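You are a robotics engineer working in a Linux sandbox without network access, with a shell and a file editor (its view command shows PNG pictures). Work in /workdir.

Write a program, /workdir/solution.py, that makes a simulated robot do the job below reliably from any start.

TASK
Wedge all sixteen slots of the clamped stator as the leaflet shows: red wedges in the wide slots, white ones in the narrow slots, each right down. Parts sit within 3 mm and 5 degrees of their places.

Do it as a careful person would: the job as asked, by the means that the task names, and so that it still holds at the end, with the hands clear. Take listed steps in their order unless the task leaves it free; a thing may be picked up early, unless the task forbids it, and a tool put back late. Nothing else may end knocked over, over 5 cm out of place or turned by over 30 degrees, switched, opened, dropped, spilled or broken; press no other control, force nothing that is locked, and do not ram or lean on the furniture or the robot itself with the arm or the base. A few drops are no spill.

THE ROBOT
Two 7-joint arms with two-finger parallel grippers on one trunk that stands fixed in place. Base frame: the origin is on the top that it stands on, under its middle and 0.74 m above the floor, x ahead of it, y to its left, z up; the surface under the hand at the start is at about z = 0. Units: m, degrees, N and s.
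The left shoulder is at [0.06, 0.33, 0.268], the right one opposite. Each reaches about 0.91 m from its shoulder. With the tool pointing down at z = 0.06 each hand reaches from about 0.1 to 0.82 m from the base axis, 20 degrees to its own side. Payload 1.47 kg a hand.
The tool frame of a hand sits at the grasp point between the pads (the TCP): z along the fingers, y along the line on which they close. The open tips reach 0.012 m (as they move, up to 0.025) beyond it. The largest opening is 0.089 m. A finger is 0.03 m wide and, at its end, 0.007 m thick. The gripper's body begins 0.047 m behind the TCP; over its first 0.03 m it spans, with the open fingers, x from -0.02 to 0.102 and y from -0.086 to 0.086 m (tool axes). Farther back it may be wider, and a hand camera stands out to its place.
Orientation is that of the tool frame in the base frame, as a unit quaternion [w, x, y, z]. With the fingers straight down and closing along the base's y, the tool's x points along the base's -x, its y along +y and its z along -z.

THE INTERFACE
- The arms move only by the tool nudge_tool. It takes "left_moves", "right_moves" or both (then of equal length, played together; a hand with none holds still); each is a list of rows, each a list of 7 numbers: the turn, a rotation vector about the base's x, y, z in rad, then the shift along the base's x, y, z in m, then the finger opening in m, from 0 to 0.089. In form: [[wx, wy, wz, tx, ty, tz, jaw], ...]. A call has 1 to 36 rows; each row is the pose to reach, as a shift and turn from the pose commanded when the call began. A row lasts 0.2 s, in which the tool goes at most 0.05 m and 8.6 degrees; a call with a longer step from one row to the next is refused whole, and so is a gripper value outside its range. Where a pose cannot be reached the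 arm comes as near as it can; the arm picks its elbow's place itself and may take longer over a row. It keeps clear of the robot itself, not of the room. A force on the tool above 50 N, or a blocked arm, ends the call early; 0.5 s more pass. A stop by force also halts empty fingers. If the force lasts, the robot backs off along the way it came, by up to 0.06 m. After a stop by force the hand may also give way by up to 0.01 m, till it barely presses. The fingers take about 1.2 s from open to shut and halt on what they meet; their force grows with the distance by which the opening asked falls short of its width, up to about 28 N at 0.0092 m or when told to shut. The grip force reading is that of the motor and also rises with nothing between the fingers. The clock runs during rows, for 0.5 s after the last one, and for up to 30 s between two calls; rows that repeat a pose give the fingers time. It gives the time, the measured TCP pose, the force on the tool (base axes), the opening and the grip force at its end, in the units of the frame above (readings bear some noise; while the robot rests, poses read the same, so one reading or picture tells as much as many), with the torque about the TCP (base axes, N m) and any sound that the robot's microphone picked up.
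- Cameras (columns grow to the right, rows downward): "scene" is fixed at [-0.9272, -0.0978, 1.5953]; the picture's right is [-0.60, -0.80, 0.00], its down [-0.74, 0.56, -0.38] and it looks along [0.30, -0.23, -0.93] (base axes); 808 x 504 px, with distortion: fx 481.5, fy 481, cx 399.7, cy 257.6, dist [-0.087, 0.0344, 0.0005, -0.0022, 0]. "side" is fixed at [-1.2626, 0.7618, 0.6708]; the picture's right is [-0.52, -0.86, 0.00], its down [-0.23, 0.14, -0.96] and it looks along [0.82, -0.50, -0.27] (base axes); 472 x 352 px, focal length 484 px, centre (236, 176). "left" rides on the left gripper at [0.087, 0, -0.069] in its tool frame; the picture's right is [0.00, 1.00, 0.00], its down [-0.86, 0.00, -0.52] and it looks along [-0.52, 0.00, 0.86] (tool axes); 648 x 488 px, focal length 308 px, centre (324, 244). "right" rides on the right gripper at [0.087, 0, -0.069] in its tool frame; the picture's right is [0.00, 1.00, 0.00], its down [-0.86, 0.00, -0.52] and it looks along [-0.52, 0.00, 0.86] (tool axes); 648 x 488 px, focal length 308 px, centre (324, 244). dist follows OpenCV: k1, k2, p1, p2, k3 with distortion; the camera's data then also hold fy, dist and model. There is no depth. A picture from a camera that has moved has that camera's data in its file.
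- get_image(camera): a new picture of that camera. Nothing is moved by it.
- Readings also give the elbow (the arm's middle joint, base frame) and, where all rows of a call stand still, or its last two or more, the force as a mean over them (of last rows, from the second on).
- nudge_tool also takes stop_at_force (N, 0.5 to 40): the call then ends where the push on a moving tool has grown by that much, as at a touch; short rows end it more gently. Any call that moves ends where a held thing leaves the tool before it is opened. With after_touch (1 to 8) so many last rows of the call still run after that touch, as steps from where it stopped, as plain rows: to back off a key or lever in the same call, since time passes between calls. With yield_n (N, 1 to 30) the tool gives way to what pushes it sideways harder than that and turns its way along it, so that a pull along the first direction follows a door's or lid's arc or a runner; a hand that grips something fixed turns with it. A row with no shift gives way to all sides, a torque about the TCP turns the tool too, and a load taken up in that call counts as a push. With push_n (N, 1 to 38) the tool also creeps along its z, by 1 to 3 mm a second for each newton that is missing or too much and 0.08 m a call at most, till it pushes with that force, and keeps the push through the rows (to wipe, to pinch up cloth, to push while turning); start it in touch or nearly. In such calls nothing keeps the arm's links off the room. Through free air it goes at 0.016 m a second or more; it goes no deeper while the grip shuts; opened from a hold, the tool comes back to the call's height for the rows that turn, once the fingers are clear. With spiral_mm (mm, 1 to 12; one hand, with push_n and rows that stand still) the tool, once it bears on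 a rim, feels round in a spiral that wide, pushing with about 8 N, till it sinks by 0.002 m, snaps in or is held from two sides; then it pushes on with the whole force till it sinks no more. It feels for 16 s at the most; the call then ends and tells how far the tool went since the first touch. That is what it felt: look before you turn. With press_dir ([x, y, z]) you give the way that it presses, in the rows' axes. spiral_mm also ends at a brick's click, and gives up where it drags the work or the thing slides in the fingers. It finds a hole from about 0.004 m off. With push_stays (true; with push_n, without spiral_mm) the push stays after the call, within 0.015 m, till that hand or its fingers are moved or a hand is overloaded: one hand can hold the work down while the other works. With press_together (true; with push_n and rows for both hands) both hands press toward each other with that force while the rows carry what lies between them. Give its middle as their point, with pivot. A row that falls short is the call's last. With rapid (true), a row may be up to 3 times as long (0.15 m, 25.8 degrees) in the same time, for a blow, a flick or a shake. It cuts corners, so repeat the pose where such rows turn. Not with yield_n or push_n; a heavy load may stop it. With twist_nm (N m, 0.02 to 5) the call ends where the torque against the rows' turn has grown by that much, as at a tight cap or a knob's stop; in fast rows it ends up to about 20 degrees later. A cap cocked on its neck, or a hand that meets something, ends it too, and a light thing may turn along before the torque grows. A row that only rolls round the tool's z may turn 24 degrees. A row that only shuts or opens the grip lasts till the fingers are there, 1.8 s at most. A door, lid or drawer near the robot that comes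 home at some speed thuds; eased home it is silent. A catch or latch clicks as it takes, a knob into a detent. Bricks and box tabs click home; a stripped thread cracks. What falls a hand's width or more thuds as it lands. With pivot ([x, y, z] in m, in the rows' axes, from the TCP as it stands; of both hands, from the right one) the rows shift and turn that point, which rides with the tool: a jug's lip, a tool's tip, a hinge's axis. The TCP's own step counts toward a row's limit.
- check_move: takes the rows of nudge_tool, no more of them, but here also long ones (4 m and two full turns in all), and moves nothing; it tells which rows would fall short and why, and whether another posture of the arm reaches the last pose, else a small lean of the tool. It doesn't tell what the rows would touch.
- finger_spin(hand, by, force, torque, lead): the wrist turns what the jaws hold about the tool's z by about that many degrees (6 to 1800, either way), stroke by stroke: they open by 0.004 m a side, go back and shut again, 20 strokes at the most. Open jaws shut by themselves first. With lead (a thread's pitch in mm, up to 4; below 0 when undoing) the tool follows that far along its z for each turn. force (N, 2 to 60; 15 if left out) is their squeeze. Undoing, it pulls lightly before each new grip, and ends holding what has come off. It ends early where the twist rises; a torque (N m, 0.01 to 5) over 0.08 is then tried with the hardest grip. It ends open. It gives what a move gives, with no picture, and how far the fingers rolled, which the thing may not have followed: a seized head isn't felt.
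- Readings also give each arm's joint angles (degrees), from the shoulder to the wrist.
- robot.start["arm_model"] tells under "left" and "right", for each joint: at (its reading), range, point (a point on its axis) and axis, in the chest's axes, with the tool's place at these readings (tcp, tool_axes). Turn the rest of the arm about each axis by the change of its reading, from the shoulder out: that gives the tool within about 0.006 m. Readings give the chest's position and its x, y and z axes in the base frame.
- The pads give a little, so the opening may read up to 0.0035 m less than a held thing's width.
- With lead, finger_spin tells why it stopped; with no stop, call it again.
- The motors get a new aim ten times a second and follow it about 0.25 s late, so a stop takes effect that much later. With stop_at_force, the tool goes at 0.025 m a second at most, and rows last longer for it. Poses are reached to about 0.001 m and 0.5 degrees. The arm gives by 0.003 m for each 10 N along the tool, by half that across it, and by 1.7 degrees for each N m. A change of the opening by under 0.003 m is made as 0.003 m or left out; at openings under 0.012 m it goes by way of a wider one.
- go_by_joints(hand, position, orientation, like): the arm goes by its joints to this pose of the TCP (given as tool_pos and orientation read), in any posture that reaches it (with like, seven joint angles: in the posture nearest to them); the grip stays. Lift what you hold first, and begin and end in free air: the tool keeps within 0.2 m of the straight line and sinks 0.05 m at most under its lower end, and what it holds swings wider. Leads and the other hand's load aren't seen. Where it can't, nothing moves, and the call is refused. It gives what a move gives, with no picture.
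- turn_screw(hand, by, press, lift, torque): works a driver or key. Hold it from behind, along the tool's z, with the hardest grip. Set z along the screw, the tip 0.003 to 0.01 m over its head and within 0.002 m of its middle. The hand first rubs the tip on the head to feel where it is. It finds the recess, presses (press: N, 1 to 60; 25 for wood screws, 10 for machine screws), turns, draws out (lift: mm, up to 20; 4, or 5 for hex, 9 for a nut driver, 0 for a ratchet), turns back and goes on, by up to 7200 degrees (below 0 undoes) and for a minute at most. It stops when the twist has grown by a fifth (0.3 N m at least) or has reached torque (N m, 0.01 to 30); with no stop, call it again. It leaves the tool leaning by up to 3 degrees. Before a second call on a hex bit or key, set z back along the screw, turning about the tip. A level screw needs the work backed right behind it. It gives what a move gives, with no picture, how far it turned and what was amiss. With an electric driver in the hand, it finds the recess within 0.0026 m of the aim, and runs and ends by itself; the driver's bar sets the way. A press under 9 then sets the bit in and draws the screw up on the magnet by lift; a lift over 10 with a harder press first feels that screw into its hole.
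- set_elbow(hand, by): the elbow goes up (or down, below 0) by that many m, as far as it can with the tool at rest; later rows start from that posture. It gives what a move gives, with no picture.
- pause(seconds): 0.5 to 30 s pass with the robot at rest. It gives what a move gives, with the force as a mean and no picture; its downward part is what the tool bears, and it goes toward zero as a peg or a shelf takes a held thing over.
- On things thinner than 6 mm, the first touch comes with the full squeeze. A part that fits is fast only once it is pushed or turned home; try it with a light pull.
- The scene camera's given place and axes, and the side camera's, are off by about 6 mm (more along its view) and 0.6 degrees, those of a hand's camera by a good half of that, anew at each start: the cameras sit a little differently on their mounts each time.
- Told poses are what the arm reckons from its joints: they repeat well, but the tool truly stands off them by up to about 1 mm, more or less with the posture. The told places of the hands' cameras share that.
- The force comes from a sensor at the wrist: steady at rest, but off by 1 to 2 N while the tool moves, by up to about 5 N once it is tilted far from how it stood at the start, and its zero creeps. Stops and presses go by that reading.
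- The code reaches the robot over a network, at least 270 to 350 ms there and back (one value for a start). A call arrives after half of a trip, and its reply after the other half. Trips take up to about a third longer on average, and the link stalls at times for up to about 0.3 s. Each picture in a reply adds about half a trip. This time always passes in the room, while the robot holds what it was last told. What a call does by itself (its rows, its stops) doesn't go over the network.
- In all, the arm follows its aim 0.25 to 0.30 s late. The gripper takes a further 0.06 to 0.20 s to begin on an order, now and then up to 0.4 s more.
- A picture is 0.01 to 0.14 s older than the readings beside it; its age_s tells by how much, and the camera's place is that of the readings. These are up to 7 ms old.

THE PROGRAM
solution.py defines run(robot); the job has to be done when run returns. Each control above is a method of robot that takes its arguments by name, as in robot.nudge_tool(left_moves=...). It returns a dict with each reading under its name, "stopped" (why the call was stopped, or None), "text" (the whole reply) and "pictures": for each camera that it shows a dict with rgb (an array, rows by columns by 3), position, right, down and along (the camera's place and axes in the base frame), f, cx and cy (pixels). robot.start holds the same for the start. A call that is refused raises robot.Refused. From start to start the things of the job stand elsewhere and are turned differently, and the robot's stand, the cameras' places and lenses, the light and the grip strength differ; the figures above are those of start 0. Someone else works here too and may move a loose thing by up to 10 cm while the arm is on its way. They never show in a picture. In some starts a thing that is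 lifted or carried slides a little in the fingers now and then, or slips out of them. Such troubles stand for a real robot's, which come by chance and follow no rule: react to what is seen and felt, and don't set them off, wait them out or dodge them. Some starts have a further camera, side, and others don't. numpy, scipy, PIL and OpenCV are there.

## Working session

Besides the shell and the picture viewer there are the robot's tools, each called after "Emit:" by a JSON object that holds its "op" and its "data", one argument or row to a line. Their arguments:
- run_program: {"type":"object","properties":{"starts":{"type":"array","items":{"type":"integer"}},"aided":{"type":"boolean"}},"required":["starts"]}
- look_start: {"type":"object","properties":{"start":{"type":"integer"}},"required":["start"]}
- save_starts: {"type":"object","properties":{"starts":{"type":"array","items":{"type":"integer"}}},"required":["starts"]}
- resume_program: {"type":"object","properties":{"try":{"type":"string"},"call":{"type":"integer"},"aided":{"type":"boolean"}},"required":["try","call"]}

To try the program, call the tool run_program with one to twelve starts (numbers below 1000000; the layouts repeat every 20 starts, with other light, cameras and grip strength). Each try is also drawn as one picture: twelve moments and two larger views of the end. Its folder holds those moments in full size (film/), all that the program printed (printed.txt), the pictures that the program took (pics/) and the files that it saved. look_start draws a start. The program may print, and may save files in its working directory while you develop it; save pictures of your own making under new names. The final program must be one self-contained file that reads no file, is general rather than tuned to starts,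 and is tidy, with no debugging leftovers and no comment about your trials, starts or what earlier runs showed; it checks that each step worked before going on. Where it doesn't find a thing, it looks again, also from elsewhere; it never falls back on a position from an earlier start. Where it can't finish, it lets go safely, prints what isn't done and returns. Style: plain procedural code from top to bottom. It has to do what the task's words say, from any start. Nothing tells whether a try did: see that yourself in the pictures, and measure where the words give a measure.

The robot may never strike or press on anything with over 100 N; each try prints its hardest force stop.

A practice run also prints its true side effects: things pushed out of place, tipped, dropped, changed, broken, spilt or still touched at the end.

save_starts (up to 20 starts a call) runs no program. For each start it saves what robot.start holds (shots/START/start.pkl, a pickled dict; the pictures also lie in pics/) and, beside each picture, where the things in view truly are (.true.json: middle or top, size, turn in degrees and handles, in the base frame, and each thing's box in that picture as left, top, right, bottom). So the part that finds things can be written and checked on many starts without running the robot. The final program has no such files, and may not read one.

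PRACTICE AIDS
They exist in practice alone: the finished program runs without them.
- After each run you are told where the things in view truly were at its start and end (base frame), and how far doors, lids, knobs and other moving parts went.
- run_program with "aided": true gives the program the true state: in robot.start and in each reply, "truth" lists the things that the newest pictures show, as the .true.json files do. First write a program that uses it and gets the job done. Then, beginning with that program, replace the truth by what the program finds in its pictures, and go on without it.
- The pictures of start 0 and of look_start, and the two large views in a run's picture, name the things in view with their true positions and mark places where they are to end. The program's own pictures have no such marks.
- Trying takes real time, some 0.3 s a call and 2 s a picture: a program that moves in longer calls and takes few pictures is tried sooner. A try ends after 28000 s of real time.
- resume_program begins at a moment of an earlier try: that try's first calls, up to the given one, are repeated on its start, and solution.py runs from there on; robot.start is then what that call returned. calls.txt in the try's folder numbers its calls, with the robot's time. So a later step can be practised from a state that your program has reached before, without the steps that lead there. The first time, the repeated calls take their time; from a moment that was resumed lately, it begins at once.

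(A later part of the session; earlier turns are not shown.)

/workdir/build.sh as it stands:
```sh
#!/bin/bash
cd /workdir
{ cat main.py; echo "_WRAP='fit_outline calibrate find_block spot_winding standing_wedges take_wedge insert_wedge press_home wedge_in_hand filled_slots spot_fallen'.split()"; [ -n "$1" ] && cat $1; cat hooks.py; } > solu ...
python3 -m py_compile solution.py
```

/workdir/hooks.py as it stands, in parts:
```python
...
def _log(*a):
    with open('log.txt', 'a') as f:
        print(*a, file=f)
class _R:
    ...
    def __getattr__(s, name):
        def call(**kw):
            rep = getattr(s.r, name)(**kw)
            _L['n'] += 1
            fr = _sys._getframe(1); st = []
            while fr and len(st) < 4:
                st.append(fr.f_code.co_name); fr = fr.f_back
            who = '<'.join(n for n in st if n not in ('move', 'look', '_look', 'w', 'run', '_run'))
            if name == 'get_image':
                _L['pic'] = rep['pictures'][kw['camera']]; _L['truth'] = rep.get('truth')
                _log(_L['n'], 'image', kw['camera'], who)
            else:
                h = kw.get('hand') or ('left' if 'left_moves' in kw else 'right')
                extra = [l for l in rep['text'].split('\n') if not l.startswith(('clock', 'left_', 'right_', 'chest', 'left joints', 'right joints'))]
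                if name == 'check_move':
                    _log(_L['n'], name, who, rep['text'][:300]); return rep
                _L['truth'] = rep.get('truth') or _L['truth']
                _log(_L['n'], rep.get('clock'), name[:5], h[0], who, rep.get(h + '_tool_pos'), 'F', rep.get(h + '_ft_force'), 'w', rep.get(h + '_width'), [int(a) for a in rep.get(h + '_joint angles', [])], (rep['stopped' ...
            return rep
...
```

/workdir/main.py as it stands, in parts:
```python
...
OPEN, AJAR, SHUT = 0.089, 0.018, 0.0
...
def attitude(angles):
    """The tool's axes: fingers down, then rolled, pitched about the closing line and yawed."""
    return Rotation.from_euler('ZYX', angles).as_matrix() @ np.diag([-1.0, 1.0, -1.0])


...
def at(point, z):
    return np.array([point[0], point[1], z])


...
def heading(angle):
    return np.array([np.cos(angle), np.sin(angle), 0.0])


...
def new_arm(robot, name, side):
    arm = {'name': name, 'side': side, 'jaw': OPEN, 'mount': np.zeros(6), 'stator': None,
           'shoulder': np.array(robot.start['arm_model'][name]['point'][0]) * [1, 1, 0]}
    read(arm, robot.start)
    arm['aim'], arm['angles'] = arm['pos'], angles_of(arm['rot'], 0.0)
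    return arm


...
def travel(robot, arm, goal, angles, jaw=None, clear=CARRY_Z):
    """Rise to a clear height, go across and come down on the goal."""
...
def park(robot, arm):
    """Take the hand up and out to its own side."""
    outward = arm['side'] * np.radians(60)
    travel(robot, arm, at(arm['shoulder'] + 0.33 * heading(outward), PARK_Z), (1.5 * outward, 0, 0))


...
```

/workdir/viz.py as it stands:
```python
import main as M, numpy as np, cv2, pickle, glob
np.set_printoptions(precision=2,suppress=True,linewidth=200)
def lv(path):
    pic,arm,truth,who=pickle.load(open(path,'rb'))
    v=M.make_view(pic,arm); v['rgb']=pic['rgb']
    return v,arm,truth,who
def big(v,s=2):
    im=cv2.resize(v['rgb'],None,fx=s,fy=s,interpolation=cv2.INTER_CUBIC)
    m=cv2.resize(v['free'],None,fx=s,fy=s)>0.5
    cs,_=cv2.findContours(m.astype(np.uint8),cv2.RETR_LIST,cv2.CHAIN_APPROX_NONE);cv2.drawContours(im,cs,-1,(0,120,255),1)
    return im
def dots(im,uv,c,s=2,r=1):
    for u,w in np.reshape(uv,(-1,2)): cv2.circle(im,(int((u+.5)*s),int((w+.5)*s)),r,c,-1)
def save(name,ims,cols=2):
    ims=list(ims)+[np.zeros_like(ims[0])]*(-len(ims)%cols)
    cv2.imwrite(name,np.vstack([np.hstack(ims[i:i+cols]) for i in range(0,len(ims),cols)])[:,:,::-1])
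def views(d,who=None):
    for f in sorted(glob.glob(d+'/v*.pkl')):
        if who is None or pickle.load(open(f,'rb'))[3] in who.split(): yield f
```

```bash
cd /workdir; sed -n '/find_block ->/,$p' runs/010_start11/log.txt | head -60 | cut -c1-330; echo ======; sed -n '/find_block ->/,$p' runs/010_start4/log.txt | head -50 | cut -c1-330
```

```text
       find_block -> [0.1952 0.2414 1.8915]
20 42.1 nudge r travel<take_wedge [0.2525, 0.2403, 0.0995] F [-0.1, -0.3, 0.2] w 0.0181 [60, 33, 13, 93, -8, 54, -31]  head pan, tilt: [10.2, 63.4]
21 image right take_wedge
      fit warm [196.5289 239.8841 108.6495   0.    ] 0.94
       standing_wedges -> [3.5384 3.06   3.3703 3.1608 3.5107 3.6767 3.6564 3.7047]
22 45.8 nudge r take_wedge<wedge_slots [0.254, 0.2388, 0.0618] F [-0.2, -0.1, 0.2] w 0.0181 [60, 36, 12, 94, -9, 49, -31]  head pan, tilt: [10.2, 63.4]
23 48.7 nudge r take_wedge<wedge_slots [0.2536, 0.2394, 0.0925] F [-0.3, -0.2, 0.2] w 0.0028 [60, 34, 13, 93, -9, 53, -31]  head pan, tilt: [10.2, 63.4]
       take_wedge -> True
24 52.2 nudge r travel<insert_wedge [0.3617, 0.0674, 0.1419] F [-0.3, -0.3, 0.2] w 0.0028 [42, 11, 10, 117, -2, 51, -46]  head pan, tilt: [10.2, 63.4]
25 image right insert_wedge
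      truth [('wide', [0.361, 0.067, 0.106], -79.0, 0)]
      fit grey [324.7778  60.2583   0.0076  69.768 ] 0.98
26 56.4 nudge r insert_wedge<wedge_slots [0.3616, 0.0679, 0.1112] F [-0.1, -0.1, 0.0] w 0.0028 [42, 14, 10, 119, -3, 46, -46]  head pan, tilt: [10.2, 63.4]
27 58.9 nudge r insert_wedge<wedge_slots [0.3611, 0.0675, 0.1355] F [-0.2, -0.3, 0.0] w 0.0127 [42, 12, 10, 118, -2, 50, -46]  head pan, tilt: [10.2, 63.4]
       insert_wedge -> True
28 62.9 nudge r press_home<wedge_slots [0.3576, 0.0672, 0.1024] F [-0.3, -0.7, 1.1] w 0.0 [46, 14, 7, 120, -2, 44, -46] stopped in row 13 (right hand): the force on the tool changed by as much as was asked; the commanded pose now  
       press_home -> True
29 67.5 nudge r travel<take_wedge [0.2416, 0.2748, 0.0997] F [-0.2, -0.2, 0.0] w 0.0181 [62, 39, 14, 83, -10, 58, -29]  head pan, tilt: [10.2, 63.4]
30 image right take_wedge
      fit warm [196.8137 239.6779 108.4987   0.    ] 0.87
       standing_wedges -> [-0.0886  3.289   1.686   3.1939  3.5042  3.6701  3.6434  3.6519]
31 71.4 nudge r take_wedge<wedge_slots [0.2427, 0.2742, 0.0615] F [0.0, -0.3, 0.5] w 0.0181 [63, 42, 12, 85, -10, 53, -29]  head pan, tilt: [10.2, 63.4]
32 74.1 nudge r take_wedge<wedge_slots [0.2423, 0.2747, 0.0921] F [-0.1, -0.4, 0.2] w 0.0 [63, 39, 12, 84, -9, 56, -29] stopped in row 7 (right hand): the held thing left the tool; the commanded pose is now the measured one 
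       take_wedge -> False
33 81.1 nudge r travel<take_wedge [0.2216, 0.2314, 0.1599] F [-0.5, -0.7, -0.1] w 0.0181 [85, 25, -13, 94, 7, 60, 126]  head pan, tilt: [10.2, 63.4]
34 83.4 nudge r travel<take_wedge [0.2197, 0.2268, 0.0997] F [0.0, -0.4, 0.2] w 0.0181 [86, 29, -14, 99, 9, 51, 139]  head pan, tilt: [10.2, 63.4]
35 image right take_wedge
      fit warm [196.9204 238.5854 108.8179   0.    ] 0.94
       standing_wedges -> [-0.129   2.1761  3.1755  3.0912  3.9187  3.4365  4.0995  3.8371]
36 87.1 nudge r take_wedge<wedge_slots [0.2204, 0.2267, 0.0615] F [-0.1, -0.4, 0.3] w 0.0181 [85, 33, -13, 100, 10, 47, 138]  head pan, tilt: [10.2, 63.4]
37 90.0 nudge r take_wedge<wedge_slots [0.2202, 0.2262, 0.0921] F [0.0, -0.5, 0.1] w 0.0028 [86, 30, -14, 100, 9, 50, 138]  head pan, tilt: [10.2, 63.4]
       take_wedge -> True
38 96.1 nudge r travel<insert_wedge [0.296, 0.1369, 0.16] F [-0.3, -0.6, 0.4] w 0.0028 [59, 14, 3, 111, -1, 54, -29]  head pan, tilt: [10.2, 63.4]
39 99.8 nudge r travel<insert_wedge [0.3321, 0.0963, 0.141] F [-0.3, -0.6, 0.0] w 0.0028 [47, 12, 10, 116, -3, 51, -109]  head pan, tilt: [10.2, 63.4]
40 image right insert_wedge
      truth [('wide', [0.332, 0.097, 0.106], 169.0, 0)]
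      fit grey [324.7737  60.1038   0.0076  69.768 ] 0.97
41 103.8 nudge r insert_wedge<wedge_slots [0.332, 0.0967, 0.1108] F [0.1, -0.5, 0.3] w 0.0028 [51, 15, 6, 118, -2, 46, -109]  head pan, tilt: [10.2, 63.4]
42 106.6 nudge r insert_wedge<wedge_slots [0.3315, 0.0966, 0.1353] F [0.0, -0.4, 0.3] w 0.0127 [51, 13, 6, 116, -2, 50, -109]  head pan, tilt: [10.2, 63.4]
       insert_wedge -> True
43 110.5 nudge r press_home<wedge_slots [0.331, 0.0928, 0.1024] F [-0.3, -0.9, 1.7] w 0.0 [50, 15, 7, 119, -2, 45, -109] stopped in row 13 (right hand): the force on the tool changed by as much as was asked; the commanded pose now  
       press_home -> True
44 117.3 nudge r travel<take_wedge [0.2461, 0.2099, 0.1592] F [0.3, -0.4, 0.2] w 0.0181 [75, 23, -5, 98, 2, 58, 65]  head pan, tilt: [10.2, 63.4]
45 121.2 nudge r travel<take_wedge [0.2079, 0.2628, 0.0994] F [0.0, -0.3, 0.4] w 0.0181 [88, 35, -15, 90, 11, 55, 140]  head pan, tilt: [10.2, 63.4]
46 image right take_wedge
      fit warm [196.8863 238.6998 108.9626   0.    ] 0.94
       standing_wedges -> [0.3754 3.3572 0.6902 3.2634 3.8698 3.7053 3.4946 4.0482]
47 125.1 nudge r take_wedge<wedge_slots [0.2081, 0.2626, 0.062] F [0.3, -0.2, 0.1] w 0.0181 [87, 38, -14, 91, 12, 51, 139]  head pan, tilt: [10.2, 63.4]
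48 128.0 nudge r take_wedge<wedge_slots [0.2079, 0.2625, 0.0918] F [0.5, -0.5, 0.3] w 0.0028 [87, 36, -15, 90, 11, 54, 140]  head pan, tilt: [10.2, 63.4]
       take_wedge -> True
49 134.0 nudge r travel<insert_wedge [0.2766, 0.1584, 0.1596] F [0.1, -0.5, 0.2] w 0.0028 [61, 16, 5, 108, -1, 55, -26]  head pan, tilt: [10.2, 63.4]
50 138.3 nudge r travel<insert_wedge [0.3169, 0.0961, 0.142] F [0.3, -0.6, 0.3] w 0.0028 [44, 11, 14, 118, -3, 50, -129]  head pan, tilt: [10.2, 63.4]
51 image right insert_wedge
      truth [('wide', [0.317, 0.096, 0.106], -169.0, 0)]
      fit grey [324.8537  60.1635   0.0076  69.768 ] 0.94
52 142.5 nudge r insert_wedge<wedge_slots [0.3175, 0.097, 0.1114] F [0.3, -0.3, 0.4] w 0.0028 [48, 14, 11, 119, -3, 46, -129]  head pan, tilt: [10.2, 63.4]
53 145.0 nudge r insert_wedge<wedge_slots [0.3175, 0.0967, 0.1358] F [0.2, -0.5, 0.2] w 0.0127 [47, 12, 11, 118, -3, 50, -130]  head pan, tilt: [10.2, 63.4]
       insert_wedge -> True
54 148.8 nudge r press_home<wedge_slots [0.3189, 0.0932, 0.1023] F [0.1, -0.6, 1.3] w 0.0 [47, 14, 11, 120, -4, 44, -129] stopped in row 13 (right hand): the force on the tool changed by as much as was asked; the commanded pose now  
       press_home -> True
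======
       find_block -> [0.2095 0.2627 1.094 ]
20 41.7 nudge r travel<take_wedge [0.2485, 0.2207, 0.0996] F [0.0, 0.0, -0.2] w 0.0177 [62, 29, 10, 98, -6, 52, 12]  
21 image right take_wedge
      fit warm [208.6047 261.0717  62.7919   0.    ] 0.91
       standing_wedges -> [3.3572 2.9578 3.4255 3.2832 3.6125 3.5065 3.6029 3.6254]
22 45.2 nudge r take_wedge<wedge_slots [0.2482, 0.2195, 0.0621] F [-0.2, 0.2, -0.1] w 0.0177 [62, 33, 10, 100, -7, 47, 13]  
23 48.0 nudge r take_wedge<wedge_slots [0.2477, 0.2197, 0.0921] F [0.0, 0.3, -0.1] w 0.0029 [61, 30, 10, 99, -6, 50, 12]  
       take_wedge -> True
24 51.4 nudge r travel<insert_wedge [0.2624, 0.0677, 0.142] F [-0.3, 0.1, 0.0] w 0.0029 [48, 2, 14, 129, 0, 48, -37]  
25 image right insert_wedge
      truth [('wide', [0.262, 0.068, 0.106], -79.0, 0)]
      fit grey [225.3825  60.307    0.1155  69.5801] 0.98
26 55.3 nudge r insert_wedge<wedge_slots [0.2621, 0.0679, 0.1117] F [-0.2, 0.0, -0.1] w 0.0029 [48, 5, 14, 131, -1, 43, -36]  
27 58.0 nudge r insert_wedge<wedge_slots [0.262, 0.0675, 0.1353] F [0.0, 0.2, -0.2] w 0.0127 [48, 2, 14, 130, 0, 47, -37]  
       insert_wedge -> True
28 61.8 nudge r press_home<wedge_slots [0.2573, 0.0672, 0.1023] F [-0.2, -0.3, 1.4] w 0.0 [48, 6, 15, 132, -2, 41, -36] stopped in row 13 (right hand): the force on the tool changed by as much as was asked; the commanded pose now  
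       press_home -> True
29 66.2 nudge r travel<take_wedge [0.2653, 0.2529, 0.0995] F [0.1, 0.1, -0.3] w 0.0181 [60, 36, 13, 88, -9, 56, 13]  
30 image right take_wedge
      fit warm [208.7539 261.113   62.8315   0.    ] 0.92
       standing_wedges -> [0.0269 3.1936 0.     3.1477 3.5289 3.4639 3.5103 3.6595]
31 69.7 nudge r take_wedge<wedge_slots [0.265, 0.2534, 0.0614] F [-0.1, 0.1, -0.1] w 0.0181 [60, 40, 12, 89, -10, 51, 14]  
32 72.6 nudge r take_wedge<wedge_slots [0.2651, 0.2532, 0.092] F [-0.1, 0.3, -0.4] w 0.0029 [60, 37, 13, 88, -9, 55, 13]  
       take_wedge -> True
33 77.8 nudge r travel<insert_wedge [0.2321, 0.0965, 0.141] F [0.2, 0.3, -0.1] w 0.0029 [37, 5, 31, 126, -3, 48, -98]  
34 image right insert_wedge
      truth [('wide', [0.232, 0.096, 0.105], -11.0, 0)]
      fit grey [225.2526  60.2951   0.1155  69.5801] 0.96
35 81.7 nudge r insert_wedge<wedge_slots [0.2323, 0.0972, 0.1109] F [0.0, 0.0, -0.1] w 0.0029 [38, 9, 30, 128, -6, 44, -96]  
36 84.3 nudge r insert_wedge<wedge_slots [0.232, 0.0968, 0.1352] F [0.0, 0.1, -0.1] w 0.0127 [37, 6, 31, 127, -4, 47, -97]  
       insert_wedge -> True
37 88.2 nudge r press_home<wedge_slots [0.2319, 0.0929, 0.1022] F [0.1, -0.9, 1.9] w 0.0 [37, 9, 30, 129, -7, 42, -95] stopped in row 13 (right hand): the force on the tool changed by as much as was asked; the commanded pose now  
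       press_home -> True
38 94.5 nudge r travel<take_wedge [0.2157, 0.2364, 0.1] F [0.1, 0.2, -0.1] w 0.0181 [58, 31, 19, 97, -12, 53, 19]  
39 image right take_wedge
      fit warm [208.0502 261.4489  62.7715   0.    ] 0.94
       standing_wedges -> [0.0217 0.2645 3.2093 3.0437 3.4359 3.0648 3.3394 3.5121]
40 98.0 nudge r take_wedge<wedge_slots [0.2154, 0.2367, 0.0614] F [0.0, 0.1, 0.0] w 0.0181 [59, 35, 18, 98, -14, 48, 20]  
41 100.8 nudge r take_wedge<wedge_slots [0.2154, 0.2361, 0.0925] F [-0.2, -0.1, -0.2] w 0.0029 [58, 32, 19, 97, -12, 52, 19]  
       take_wedge -> True
42 106.6 nudge r travel<insert_wedge [0.2173, 0.0967, 0.1405] F [-0.1, 0.2, 0.1] w 0.0029 [31, 4, 38, 128, -3, 48, -118]  
43 image right insert_wedge
      truth [('wide', [0.218, 0.096, 0.105], 11.0, 0)]
      fit grey [225.0925  60.4523   0.1155  69.5801] 0.95
44 110.5 nudge r insert_wedge<wedge_slots [0.2174, 0.097, 0.1114] F [-0.1, 0.2, -0.3] w 0.0029 [32, 8, 37, 129, -7, 43, -116]  
45 113.0 nudge r insert_wedge<wedge_slots [0.2179, 0.0974, 0.1347] F [0.0, 0.2, -0.1] w 0.0127 [31, 5, 38, 128, -4, 47, -118]  
       insert_wedge -> True
46 116.8 nudge r press_home<wedge_slots [0.2187, 0.0926, 0.1024] F [-0.3, -0.2, 1.4] w 0.0 [32, 9, 37, 130, -8, 42, -116] stopped in row 13 (right hand): the force on the tool changed by as much as was asked; the commanded pose now  
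       press_home -> True
47 123.7 nudge r travel<take_wedge [0.2327, 0.2701, 0.0998] F [0.1, 0.1, 0.1] w 0.0181 [59, 38, 18, 85, -13, 57, 19]  
```

```bash
cd /workdir && cat > anom.sh <<'E'
#!/bin/bash
# print the unusual lines of a run's log
for d in "$@"; do echo "== $d"; grep -vE "press_home<.*the force on the tool changed" $d/log.txt | sed 's/head pan, tilt: \[[^]]*\]//' | grep -E "stopped|hand|False|Error|Traceback|None|calibrated|truth.*\), \(|truth.*, ([2-9]|[0-9][0-9])\)" | cut -c1-${W:-260} | head -${N:-25}; done
E
chmod +x anom.sh; sed -i 's/\[:110\]/[:160]/; s/\[:200\] if/[:400] if/' hooks.py; W=380 N=16 ./anom.sh runs/010_start11 runs/010_start4 runs/010_start1
```

```text
== runs/010_start11
      calibrated [324.8663  60.2896   0.0076  69.768 ] [ 1.9589  0.8779 -3.9714 -0.0309 -0.2818  0.0257]
18 35.6 nudge r travel<survey<find_block [0.3598, 0.2169, 0.3] F [0.0, -0.5, 0.7] w 0.0888 [46, 57, 24, 21, 4, 112, -106]  right hand out of reach, approached as far as the arm can: row 17 (row 17: the arm is stretched; short by 0.008 m and 4.0 degrees) 
32 74.1 nudge r take_wedge<wedge_slots [0.2423, 0.2747, 0.0921] F [-0.1, -0.4, 0.2] w 0.0 [63, 39, 12, 84, -9, 56, -29] stopped in row 7 (right hand): the held thing left the tool; the commanded pose is now the measured one 
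       take_wedge -> False
87 261.4 nudge r travel<take_wedge [0.1497, 0.2262, 0.1593] F [0.0, 0.1, 0.4] w 0.0181 [77, 21, 4, 100, -1, 58, 138]  right hand out of reach, approached as far as the arm can: row 9 (row 9: the arm would meet the other arm; short by 0.008 m and 7.0 degrees) 
89 263.1 nudge r take_wedge<wedge_slots [0.1497, 0.2262, 0.1594] F [0.1, 0.1, 0.3] w 0.0181 [77, 21, 4, 100, -1, 58, 138]  right hand out of reach, approached as far as the arm can: row 1 (row 1: the arm would meet the other arm; short by 0.004 m and 1.0 degrees) 
       take_wedge -> False
92 275.4 nudge r travel<survey<find_block [0.3501, 0.2381, 0.2988] F [0.2, -0.2, 0.8] w 0.0888 [46, 56, 27, 25, 5, 107, -99]  right hand out of reach, approached as far as the arm can: row 12 (row 12: the arm is stretched; short by 0.009 m and 9.0 degrees) 
95 285.7 nudge r travel<take_wedge [0.1645, 0.2416, 0.1784] F [-0.1, 0.1, -0.2] w 0.0183 [75, 25, 6, 91, -6, 65, 125]  right hand out of reach, approached as far as the arm can: row 9 (row 9: the arm would meet the other arm; short by 0.009 m and 8.0 degrees) 
97 287.6 nudge r take_wedge<wedge_slots [0.1645, 0.2417, 0.1786] F [0.0, -0.1, -0.1] w 0.0183 [75, 25, 6, 91, -6, 65, 125]  right hand out of reach, approached as far as the arm can: row 1 (row 1: the arm would meet the other arm; short by 0.005 m and 1.0 degrees) 
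98 288.7 nudge r take_wedge<wedge_slots [0.1645, 0.2417, 0.1786] F [0.0, -0.1, -0.2] w 0.0183 [75, 25, 6, 91, -6, 65, 125]  right hand out of reach, approached as far as the arm can: row 1 (row 1: the arm would meet the other arm; short by 0.026 m and 0.0 degrees) 
       take_wedge -> False
100 298.8 nudge r travel<survey<find_block [0.3496, 0.2388, 0.2984] F [0.1, 0.0, 0.5] w 0.0883 [46, 56, 26, 25, 5, 106, -99]  right hand out of reach, approached as far as the arm can: row 9 (row 9: the arm is stretched; short by 0.009 m and 9.0 degrees) 
103 309.0 nudge r travel<take_wedge [0.1647, 0.2425, 0.1782] F [0.0, 0.1, -0.4] w 0.0183 [75, 25, 6, 90, -6, 65, 125]  right hand out of reach, approached as far as the arm can: row 9 (row 9: the arm would meet the other arm; short by 0.009 m and 8.0 degrees) 
105 310.7 nudge r take_wedge<wedge_slots [0.165, 0.2424, 0.1774] F [0.1, -0.4, -0.3] w 0.0183 [75, 25, 6, 91, -6, 65, 125]  right hand out of reach, approached as far as the arm can: row 1 (row 1: the arm would meet the other arm; short by 0.004 m and 1.0 degrees) 
106 311.9 nudge r take_wedge<wedge_slots [0.1651, 0.2424, 0.1775] F [0.1, -0.2, -0.3] w 0.0183 [75, 25, 6, 91, -6, 65, 125]  right hand out of reach, approached as far as the arm can: row 1 (row 1: the arm would meet the other arm; short by 0.026 m and 0.0 degrees) 
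== runs/010_start4
      calibrated [225.3159  60.2854   0.1155  69.5801] [ 3.3383  2.1752 -1.2069 -0.0856 -0.1153 -0.3059]
74 198.0 nudge r travel<take_wedge [0.1607, 0.2338, 0.1588] F [-0.3, 0.2, 0.3] w 0.0181 [46, 29, 39, 96, -20, 62, -139] stopped in row 15 (left hand): the arm was blocked (arm near the other arm); the commanded pose is now the mea 
76 201.1 nudge r take_wedge<wedge_slots [0.1579, 0.2493, 0.1261] F [0.1, 0.1, -0.3] w 0.0181 [49, 34, 38, 94, -24, 59, -141]  right hand out of reach, approached as far as the arm can: row 9 (row 9: the arm would meet the robot's body; short by 0.007 m and 1.0 degrees) stops so far: 1
77 202.2 nudge r take_wedge<wedge_slots [0.1579, 0.2492, 0.1263] F [-0.1, 0.0, -0.2] w 0.0181 [49, 34, 38, 94, -24, 59, -141]  right hand out of reach, approached as far as the arm can: row 1 (row 1: the arm would meet the robot's body; short by 0.026 m and 0.0 degrees) stops so far: 1
       take_wedge -> False
78 203.2 nudge r travel<survey<find_block [0.158, 0.249, 0.1324] F [-0.2, -0.2, -0.3] w 0.0181 [48, 33, 39, 94, -24, 60, -141]  right hand out of reach, approached as far as the arm can: row 1 (row 1: the arm would meet the other arm; short by 0.029 m and 0.0 degrees) stops so far: 1
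80 205.7 nudge r travel<take_wedge [0.1722, 0.2374, 0.1147] F [14.9, -13.5, -19.1] w 0.0828 [48, 34, 37, 95, -24, 60, -141]  right hand out of reach, approached as far as the arm can: row 1 (row 1: the arm would meet the other arm; short by 0.028 m and 0.0 degrees) the left upper arm leant on something, up to 24 N stops so 
82 207.4 nudge r take_wedge<wedge_slots [0.172, 0.2377, 0.1161] F [-0.7, 0.1, 0.1] w 0.0315 [48, 34, 38, 95, -24, 60, -141] stopped in row 2 (right hand): the force on the tool changed by as much as was asked (hand on the other arm);  
       take_wedge -> False
86 219.1 nudge r travel<take_wedge [0.1896, 0.2602, 0.205] F [-0.7, -0.3, -0.2] w 0.0184 [51, 40, 39, 69, -18, 84, -135]  right hand out of reach, approached as far as the arm can: row 9 (row 9: the arm would meet the other arm; short by 0.005 m and 2.0 degrees) stops so far: 1
88 222.8 nudge r take_wedge<wedge_slots [0.1729, 0.2651, 0.152] F [-0.2, 0.0, -0.1] w 0.0184 [50, 40, 39, 79, -22, 73, -139]  right hand out of reach, approached as far as the arm can: row 12 (row 12: the arm would meet the other arm; short by 0.003 m and 1.0 degrees) stops so far: 1
89 224.0 nudge r take_wedge<wedge_slots [0.1725, 0.2654, 0.1239] F [-0.2, 0.0, 0.2] w 0.0184 [50, 42, 39, 82, -23, 69, -138]  right hand out of reach, approached as far as the arm can: row 2 (row 2: the arm would meet the robot's body; short by 0.024 m and 0.0 degrees) stops so far: 1
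       take_wedge -> False
92 234.2 nudge r travel<take_wedge [0.1891, 0.2605, 0.2056] F [-0.2, -0.1, 0.2] w 0.0177 [50, 41, 41, 69, -19, 85, -134]  right hand out of reach, approached as far as the arm can: row 9 (row 9: the arm would meet the other arm; short by 0.005 m and 2.0 degrees) stops so far: 1
94 238.2 nudge r take_wedge<wedge_slots [0.1716, 0.2651, 0.1502] F [-0.5, 0.1, -0.1] w 0.0177 [49, 41, 41, 80, -24, 73, -138]  right hand out of reach, approached as far as the arm can: row 13 (row 13: the arm would meet the other arm; short by 0.006 m and 1.0 degrees) stops so far: 1
95 239.4 nudge r take_wedge<wedge_slots [0.1716, 0.2646, 0.123] F [-0.4, -0.1, -0.3] w 0.0177 [50, 42, 39, 82, -24, 69, -138]  right hand out of reach, approached as far as the arm can: row 2 (row 2: the arm would meet the robot's body; short by 0.023 m and 0.0 degrees) stops so far: 1
== runs/010_start1
      calibrated [275.2685 -39.2719   0.3356  69.6853] [ 1.7819  0.0649  0.4777  0.1303 -0.1902 -0.0305]
      calibrated [274.8172 -40.3138  -0.0022  70.01  ] [-1.1986  1.2897 -3.9259 -0.0447  0.1496 -0.0492]
```

```bash
cd /workdir && ls runs/010_start4/film | head -30; sed -n '/^62 /,/^80 /p' runs/010_start4/log.txt | cut -c1-420; python3 - <<'E'
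import cv2,glob,numpy as np
from viz import *
ims=[lv(f)[0]['rgb'] for f in ['runs/010_start4/v0021.pkl','runs/010_start4/v0075.pkl','runs/010_start11/v0021.pkl','runs/010_start11/v0088.pkl']]
save('view/a.png',ims)
E
```

```text
00_0s.png
01_28s.png
02_55s.png
03_84s.png
04_113s.png
05_151s.png
06_206s.png
07_265s.png
08_330s.png
09_415s.png
10_519s.png
11_635s.png
62 161.1 nudge r insert_wedge<wedge_slots [0.1883, 0.053, 0.1112] F [0.2, 0.0, 0.0] w 0.0029 [44, -2, 27, 140, 1, 41, -30]  
63 163.6 nudge r insert_wedge<wedge_slots [0.1886, 0.053, 0.1353] F [0.3, 0.0, -0.2] w 0.0127 [44, -5, 27, 138, 3, 45, -32]  
       insert_wedge -> True
64 167.4 nudge r press_home<wedge_slots [0.1936, 0.0547, 0.1024] F [-0.1, -0.3, 1.2] w 0.0 [43, 0, 27, 140, 0, 40, -30] stopped in row 13 (right hand): the force on the tool changed by as much as was asked; the commanded pose now  
       press_home -> True
65 171.9 nudge r travel<take_wedge [0.2004, 0.2867, 0.0997] F [0.1, 0.0, -0.1] w 0.0181 [60, 41, 22, 82, -16, 59, 24]  
66 image right take_wedge
      fit warm [208.106  261.4352  62.8006   0.    ] 0.98
       standing_wedges -> [-0.0441 -0.091   0.      0.0129 -0.0116  3.1817  0.      3.1458]
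67 175.4 nudge r take_wedge<wedge_slots [0.2004, 0.2865, 0.0625] F [-0.1, 0.1, -0.2] w 0.0181 [61, 44, 21, 83, -18, 55, 24]  
68 178.2 nudge r take_wedge<wedge_slots [0.2011, 0.2866, 0.0923] F [0.0, -0.3, -0.1] w 0.0029 [60, 41, 22, 82, -17, 58, 24]  
       take_wedge -> True
69 183.4 nudge r travel<insert_wedge [0.2183, 0.0234, 0.1423] F [0.1, 0.1, -0.1] w 0.0029 [32, -10, 32, 141, 7, 47, -108]  
70 image right insert_wedge
      truth [('wide', [0.218, 0.023, 0.107], -11.0, 0)]
      fit grey [225.1213  60.4081   0.1155  69.5801] 0.88
71 187.3 nudge r insert_wedge<wedge_slots [0.2179, 0.0236, 0.1122] F [0.2, 0.0, -0.2] w 0.0029 [32, -6, 33, 143, 5, 41, -106]  
72 189.8 nudge r insert_wedge<wedge_slots [0.2181, 0.0235, 0.1358] F [0.0, 0.4, -0.2] w 0.0127 [32, -9, 32, 142, 7, 46, -108]  
       insert_wedge -> True
73 193.6 nudge r press_home<wedge_slots [0.2197, 0.0299, 0.0995] F [0.6, 2.5, 2.4] w 0.0 [32, -2, 34, 143, 2, 38, -104]  
       press_home -> True
74 198.0 nudge r travel<take_wedge [0.1607, 0.2338, 0.1588] F [-0.3, 0.2, 0.3] w 0.0181 [46, 29, 39, 96, -20, 62, -139] stopped in row 15 (left hand): the arm was blocked (arm near the other arm); the commanded pose is now the mea 
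75 image right take_wedge
      fit warm [207.5288 262.036   63.1638   0.    ] 1.0
       standing_wedges -> [-0.0036  0.0183 -0.0017  0.      0.0462  0.0111  3.0218  0.0685]
76 201.1 nudge r take_wedge<wedge_slots [0.1579, 0.2493, 0.1261] F [0.1, 0.1, -0.3] w 0.0181 [49, 34, 38, 94, -24, 59, -141]  right hand out of reach, approached as far as the arm can: row 9 (row 9: the arm would meet the robot's body; short by 0.007 m and 1.0 degrees) stops so far: 1
77 202.2 nudge r take_wedge<wedge_slots [0.1579, 0.2492, 0.1263] F [-0.1, 0.0, -0.2] w 0.0181 [49, 34, 38, 94, -24, 59, -141]  right hand out of reach, approached as far as the arm can: row 1 (row 1: the arm would meet the robot's body; short by 0.026 m and 0.0 degrees) stops so far: 1
       take_wedge -> False
78 203.2 nudge r travel<survey<find_block [0.158, 0.249, 0.1324] F [-0.2, -0.2, -0.3] w 0.0181 [48, 33, 39, 94, -24, 60, -141]  right hand out of reach, approached as far as the arm can: row 1 (row 1: the arm would meet the other arm; short by 0.029 m and 0.0 degrees) stops so far: 1
79 image right survey<find_block
      fit warm [207.0236 261.478   63.2223   0.    ] 1.0
       standing_wedges -> [-0.0247 -0.0033  0.0066  0.0124  0.0228  0.008   3.2019  0.    ]
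       find_block -> [0.207  0.2615 1.1034]
80 205.7 nudge r travel<take_wedge [0.1722, 0.2374, 0.1147] F [14.9, -13.5, -19.1] w 0.0828 [48, 34, 37, 95, -24, 60, -141]  right hand out of reach, approached as far as the arm can: row 1 (row 1: the arm would meet the other arm; short by 0.028 m and 0.0 degrees) the left upper arm leant on something, up to 24 N stops so 
```

View /workdir/runs/010_start4/film.png

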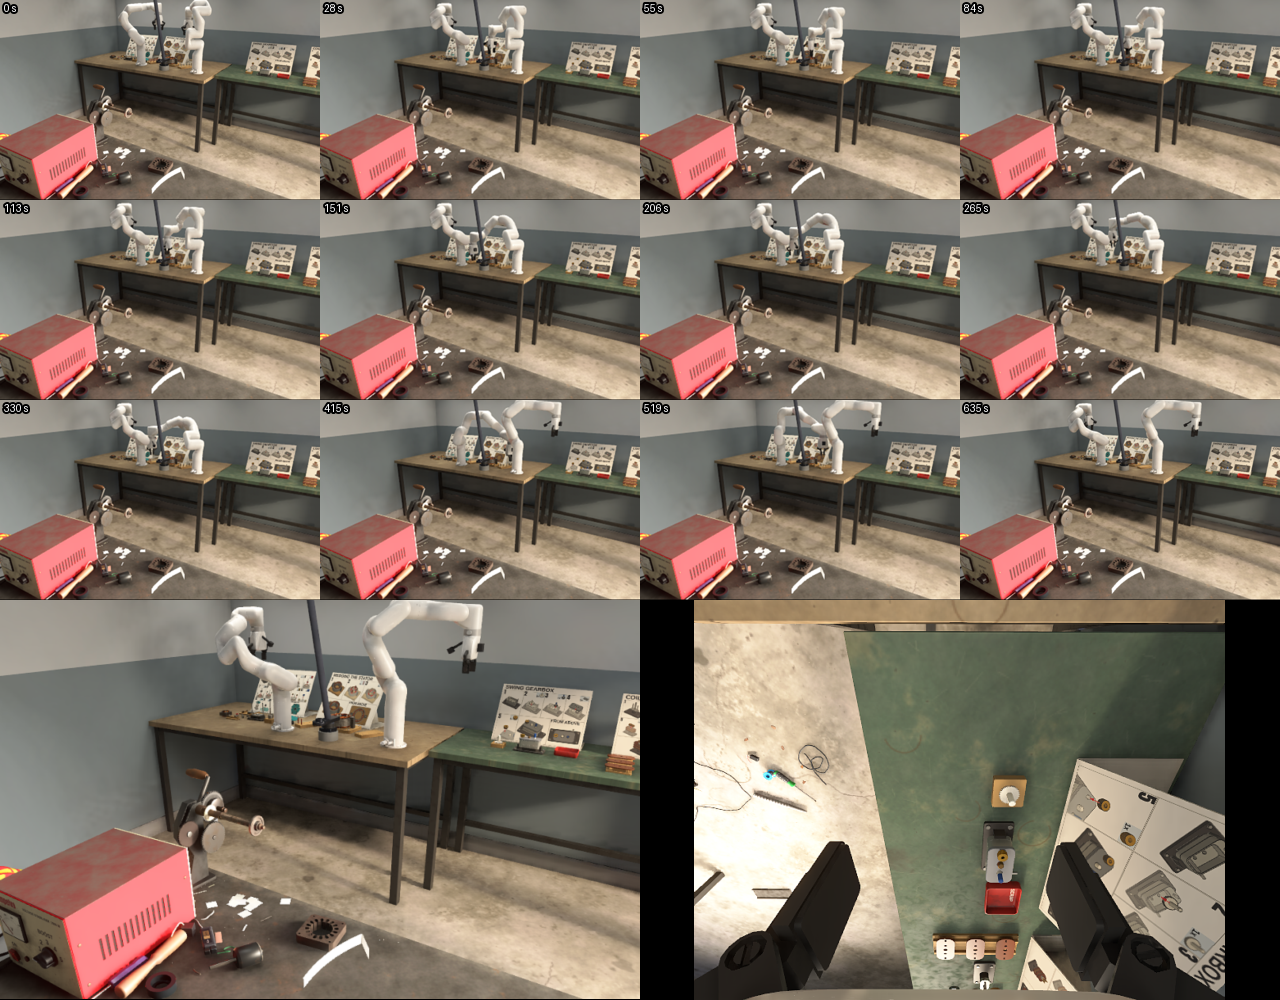

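```bash
cd /workdir && grep park runs/010_start4/log.txt | cut -c1-200; cat > x1.py <<'E'
def _TEST(robot):
    import re
    R, L = new_arm(robot, 'right', -1), new_arm(robot, 'left', 1)
    first = True
    for hd, reach, z, yaw in ((60,.33,.36,90),(100,.45,.36,190),(135,.45,.36,225),(135,.45,.36,165)):
        travel(robot, L, at(L['shoulder'] + reach * heading(np.radians(hd)), z), (np.radians(yaw), 0, 0))
        if first:
            travel(robot, R, np.array([.27,.12,.25]), (np.radians(-90),0,0), AJAR)
        robot.get_image(camera='scene')
        _log('PARK', hd, reach)
        for d, yw in ((-15,-117),(-35,-117),(-35,63),(-50,-71),(-50,-251),(-50,-100),(-65,-251),(-65,-90)):
            res=[]
            for z in (0.16,0.062):
                rows=[]
                ds=[.2,.16,.15,.14,.13,.12,.11,.10]
                w=Rotation.from_matrix(attitude((np.radians(yw),0,0))@attitude(R['angles']).T).as_rotvec()
                for r in ds:
                    rows.append([*w,*(at(L['shoulder']+r*heading(np.radians(d)),z)-R['aim']),AJAR])
                t=robot.r.check_move(right_moves=np.array(rows).tolist())['text']
                if first: _log(t); first=False
                m=re.search(r'rows? (\d+)[^:]*: ([^;]*)',t)
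                res.append((ds[int(m.group(1))-1],m.group(2)[-22:]) if m else 'ok')
            _log('  ',d,yw,res)
E
./build.sh x1.py
```

```text
5 9.5 nudge l travel<park [0.2247, 0.6163, 0.3599] F [0.3, -0.2, -0.2] w 0.0887 [18, -53, -44, 118, -35, 102, -110]  
146 371.3 nudge r travel<park [0.2247, -0.6159, 0.3598] F [-0.1, 0.2, -0.2] w 0.0887 [-55, -28, -3, 121, -1, 86, -148]  stops so far: 1
239 635.2 nudge l travel<park [0.2248, 0.6163, 0.3596] F [0.5, -0.3, -0.1] w 0.0883 [27, -60, -45, 117, -40, 108, -104]  stops so far: 1
```

Emit:
{"op": "run_program", "data": {
  "starts": [1]
}}

```text
start 1: the program ran to its end; ended at 47 s after 73 calls; force stops 0; side effects: none; picture: runs/011_start1/film.png
truly, at the start (base frame, m): wide wedge middle [0.257, 0.187, 0.026], turned -109.0 degrees; wide wedge middle [0.245, 0.151, 0.026], turned -109.0 degrees; wide wedge middle [0.291, 0.176, 0.026], turned -109.0 degrees; wide wedge middle [0.279, 0.14, 0.026], turned -109.0 degrees; narrow wedge middle [0.214, -0.206, 0.026], turned -127.0 degrees; wide wedge middle [0.325, 0.164, 0.026], turned -109.0 degrees; wide wedge middle [0.313, 0.128, 0.026], turned -109.0 degrees; narrow wedge middle [0.243, -0.228, 0.026], turned -127.0 degrees; narrow wedge middle [0.22, -0.258, 0.026], turned -127.0 degrees; wide wedge middle [0.36, 0.153, 0.026], turned -109.0 degrees; wide wedge middle [0.347, 0.117, 0.026], turned -109.0 degrees; narrow wedge middle [0.272, -0.249, 0.026], turned -127.0 degrees; narrow wedge middle [0.249, -0.28, 0.026], turned -127.0 degrees; stator leaflet middle [0.462, -0.157, 0.133], turned -89.0 degrees; wide wedge block middle [0.302, 0.152, 0.009], turned -109.0 degrees; narrow wedge block middle [0.217, -0.232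, 0.009], turned -127.0 degrees
truly, at the end (base frame, m): wide wedge middle [0.257, 0.187, 0.026], turned -109.0 degrees; wide wedge middle [0.245, 0.151, 0.026], turned -109.0 degrees; wide wedge middle [0.291, 0.176, 0.026], turned -109.0 degrees; wide wedge middle [0.279, 0.14, 0.026], turned -109.0 degrees; wide wedge middle [0.325, 0.164, 0.026], turned -109.0 degrees; wide wedge middle [0.313, 0.128, 0.026], turned -109.0 degrees; narrow wedge middle [0.243, -0.228, 0.026], turned -127.0 degrees; wide wedge middle [0.36, 0.153, 0.026], turned -109.0 degrees; wide wedge middle [0.347, 0.117, 0.026], turned -109.0 degrees; narrow wedge middle [0.272, -0.249, 0.026], turned -127.0 degrees; narrow wedge middle [0.249, -0.28, 0.026], turned -127.0 degrees; wide wedge block middle [0.302, 0.152, 0.009], turned -109.0 degrees; spinner nut middle [0.252, 0.272, 0.012], turned -90.0 degrees; drive collar middle [0.248, 0.33, 0.005], turned -90.0 degrees; fan impeller middle [0.352, 0.365, 0.011], turned -90.0 degrees; motor rotor middle [0.225, 0.405, 0.065], turned -90.0 degrees
```

```bash
cd /workdir && cut -c1-700 runs/011_start1/log.txt | head -70
```

```text
1 4.6 nudge l travel<_TEST [0.2249, 0.6163, 0.3602] F [-0.1, 0.3, -0.1] w 0.0889 [4, -43, -40, 120, -27, 95, -120]  
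2 9.7 nudge r travel<_TEST [0.2701, 0.1198, 0.2498] F [0.0, 0.0, -0.1] w 0.0175 [61, 4, 3, 107, 0, 67, -25]  
3 image scene _TEST<<module><_run_code
PARK 60 0.33
right hand would fall short: row 6, 7, 8 (row 6: the arm would meet the other arm; short by 0.01 m and 0.0 degrees; no clear posture reaches the last pose from here; it does with the tool turned by [14.0, 27.0, 0.0] degrees about the base axes)
   -15 -117 [(0.12, 'uld meet the other arm'), (0.12, " meet the robot's body")]
   -35 -117 [(0.12, 'uld meet the other arm'), (0.12, " meet the robot's body")]
   -35 63 [(0.12, 'uld meet the other arm'), (0.12, " meet the robot's body")]
   -50 -71 [(0.15, 'uld meet the other arm'), (0.16, " meet the robot's body")]
   -50 -251 [(0.14, 'uld meet the other arm'), (0.13, 'uld meet the other arm')]
   -50 -100 [(0.14, 'uld meet the other arm'), (0.13, 'uld meet the other arm')]
   -65 -251 [(0.16, 'uld meet the other arm'), (0.15, 'uld meet the other arm')]
   -65 -90 [(0.16, 'uld meet the other arm'), (0.15, 'uld meet the other arm')]
4 20.7 nudge l travel<_TEST [-0.018, 0.7734, 0.3602] F [0.0, 0.6, 0.0] w 0.0889 [-15, -22, -69, 100, -20, 88, -72]  
5 image scene _TEST<<module><_run_code
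PARK 100 0.45
   -15 -117 [(0.12, 'uld meet the other arm'), (0.13, 'uld meet the other arm')]
   -35 -117 [(0.14, 'uld meet the other arm'), (0.14, 'uld meet the other arm')]
   -35 63 [(0.15, 'uld meet the other arm'), (0.13, 'uld meet the other arm')]
   -50 -71 [(0.16, 'uld meet the other arm'), (0.16, 'uld meet the other arm')]
   -50 -251 [(0.16, 'uld meet the other arm'), (0.15, 'uld meet the other arm')]
   -50 -100 [(0.16, 'uld meet the other arm'), (0.16, 'uld meet the other arm')]
   -65 -251 [(0.16, 'uld meet the other arm'), (0.16, 'uld meet the other arm')]
   -65 -90 [(0.2, 'uld meet the other arm'), (0.16, 'uld meet the other arm')]
6 30.3 nudge l travel<_TEST [-0.2582, 0.6483, 0.3598] F [-0.2, 0.2, 0.2] w 0.0889 [-42, -32, -70, 99, -30, 92, -65]  
7 image scene _TEST<<module><_run_code
PARK 135 0.45
   -15 -117 [(0.15, 'uld meet the other arm'), (0.15, 'uld meet the other arm')]
   -35 -117 [(0.16, 'uld meet the other arm'), (0.16, 'uld meet the other arm')]
   -35 63 [(0.16, 'uld meet the other arm'), (0.16, 'uld meet the other arm')]
   -50 -71 [(0.2, 'uld meet the other arm'), (0.16, 'uld meet the other arm')]
   -50 -251 [(0.16, 'uld meet the other arm'), (0.16, 'uld meet the other arm')]
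   -50 -100 [(0.16, 'uld meet the other arm'), (0.16, 'uld meet the other arm')]
   -65 -251 [(0.16, 'uld meet the other arm'), (0.16, 'uld meet the other arm')]
   -65 -90 [(0.2, 'uld meet the other arm'), (0.16, 'uld meet the other arm')]
8 40.3 nudge l travel<_TEST [-0.2582, 0.6483, 0.3597] F [-0.3, 0.5, 0.2] w 0.0889 [-33, -45, -67, 97, -41, 100, -116]  
9 image scene _TEST<<module><_run_code
PARK 135 0.45
   -15 -117 [(0.14, 'uld meet the other arm'), (0.14, 'uld meet the other arm')]
   -35 -117 [(0.16, 'uld meet the other arm'), (0.16, 'uld meet the other arm')]
   -35 63 [(0.16, 'uld meet the other arm'), (0.16, 'uld meet the other arm')]
   -50 -71 [(0.2, 'uld meet the other arm'), (0.16, 'uld meet the other arm')]
   -50 -251 [(0.16, 'uld meet the other arm'), (0.16, 'uld meet the other arm')]
   -50 -100 [(0.16, 'uld meet the other arm'), (0.16, 'uld meet the other arm')]
   -65 -251 [(0.16, 'uld meet the other arm'), (0.16, 'uld meet the other arm')]
   -65 -90 [(0.2, 'uld meet the other arm'), (0.16, 'uld meet the other arm')]
```

```bash
cd /workdir && cat > x1.py <<'E'
def fk(robot, name, q):
    m = robot.start['arm_model'][name]
    Rm, t = np.eye(3), np.zeros(3)
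    for a, p, ax, v in zip(m['at'], m['point'], m['axis'], q):
        r = Rotation.from_rotvec(np.radians(v - a) * np.array(ax)).as_matrix()
        t = t + Rm @ (np.array(p) - r @ p); Rm = Rm @ r
    return Rm @ m['tcp'] + t + robot.start['chest position'], Rm @ np.array(m['tool_axes']).T
def _TEST(robot):
    import re
    R, L = new_arm(robot, 'right', -1), new_arm(robot, 'left', 1)
    first = True
    park(robot, L)
    for j1, j2 in ((-30,-5),(-60,-5),(-90,-5),(-120,-5),(-150,-5),(-120,15)):
        q = [j1, j2, 0, 90, 0, 90+j2, -120]
        p, rot = fk(robot, 'left', q)
        x, y, z, w = Rotation.from_matrix(rot).as_quat()
        robot.go_by_joints(hand='left', position=p.tolist(), orientation=[w, x, y, z], like=q)
        if first:
            travel(robot, R, np.array([.27,.12,.25]), (np.radians(-90),0,0), AJAR)
        robot.get_image(camera='scene')
        _log('PARK', j1, j2, p)
        for d, yw in ((-15,-117),(-35,-117),(-35,63),(-50,-71),(-50,-251),(-50,-100),(-65,-251),(-65,-90)):
            res=[]
            for z in (0.16,0.062):
                rows=[]
                ds=[.2,.17,.16,.15,.14,.13,.12,.11,.10]
                w=Rotation.from_matrix(attitude((np.radians(yw),0,0))@attitude(R['angles']).T).as_rotvec()
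                for r in ds:
                    rows.append([*w,*(at(L['shoulder']+r*heading(np.radians(d)),z)-R['aim']),AJAR])
                t=robot.r.check_move(right_moves=np.array(rows).tolist())['text']
                first=False
                m=re.search(r'rows? (\d+)[^:]*: ([^;]*)',t)
                res.append((ds[int(m.group(1))-1],m.group(2)[-4:]) if m else 'ok')
            _log('  ',d,yw,res)
E
./build.sh x1.py
```

```text
(no output)
```

Emit:
{"op": "run_program", "data": {
  "starts": [14],
  "aided": true
}}

```text
start 14: the program ran to its end; ended at 56 s after 110 calls; force stops 0; side effects: none; picture: runs/012_start14/film.png
truly, at the start (base frame, m): wide wedge middle [0.163, 0.264, 0.026], turned -103.0 degrees; wide wedge middle [0.154, 0.227, 0.026], turned -103.0 degrees; narrow wedge middle [0.186, -0.187, 0.026], turned -94.0 degrees; narrow wedge middle [0.183, -0.225, 0.026], turned -94.0 degrees; wide wedge middle [0.198, 0.256, 0.026], turned -103.0 degrees; wide wedge middle [0.189, 0.219, 0.026], turned -103.0 degrees; narrow wedge middle [0.221, -0.189, 0.026], turned -94.0 degrees; narrow wedge middle [0.219, -0.227, 0.026], turned -94.0 degrees; wide wedge middle [0.233, 0.248, 0.026], turned -103.0 degrees; wide wedge middle [0.225, 0.211, 0.026], turned -103.0 degrees; narrow wedge middle [0.257, -0.192, 0.026], turned -94.0 degrees; narrow wedge middle [0.255, -0.23, 0.026], turned -94.0 degrees; wide wedge middle [0.268, 0.24, 0.026], turned -103.0 degrees; wide wedge middle [0.26, 0.203, 0.026], turned -103.0 degrees; narrow wedge middle [0.293, -0.195, 0.026], turned -94.0 degrees; narrow wedge middle [0.291, -0.232, 0.026], turned -94.0 degrees
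truly, at the end (base frame, m): wide wedge middle [0.163, 0.264, 0.026], turned -103.0 degrees; wide wedge middle [0.154, 0.227, 0.026], turned -103.0 degrees; narrow wedge middle [0.186, -0.187, 0.026], turned -94.0 degrees; narrow wedge middle [0.183, -0.225, 0.026], turned -94.0 degrees; wide wedge middle [0.198, 0.256, 0.026], turned -103.0 degrees; wide wedge middle [0.189, 0.219, 0.026], turned -103.0 degrees; narrow wedge middle [0.221, -0.189, 0.026], turned -94.0 degrees; narrow wedge middle [0.219, -0.227, 0.026], turned -94.0 degrees; wide wedge middle [0.233, 0.248, 0.026], turned -103.0 degrees; wide wedge middle [0.225, 0.211, 0.026], turned -103.0 degrees; narrow wedge middle [0.257, -0.192, 0.026], turned -94.0 degrees; narrow wedge middle [0.255, -0.23, 0.026], turned -94.0 degrees; wide wedge middle [0.268, 0.24, 0.026], turned -103.0 degrees; wide wedge middle [0.26, 0.203, 0.026], turned -103.0 degrees; narrow wedge middle [0.293, -0.195, 0.026], turned -94.0 degrees; narrow wedge middle [0.291, -0.232, 0.026], turned -94.0 degrees
```

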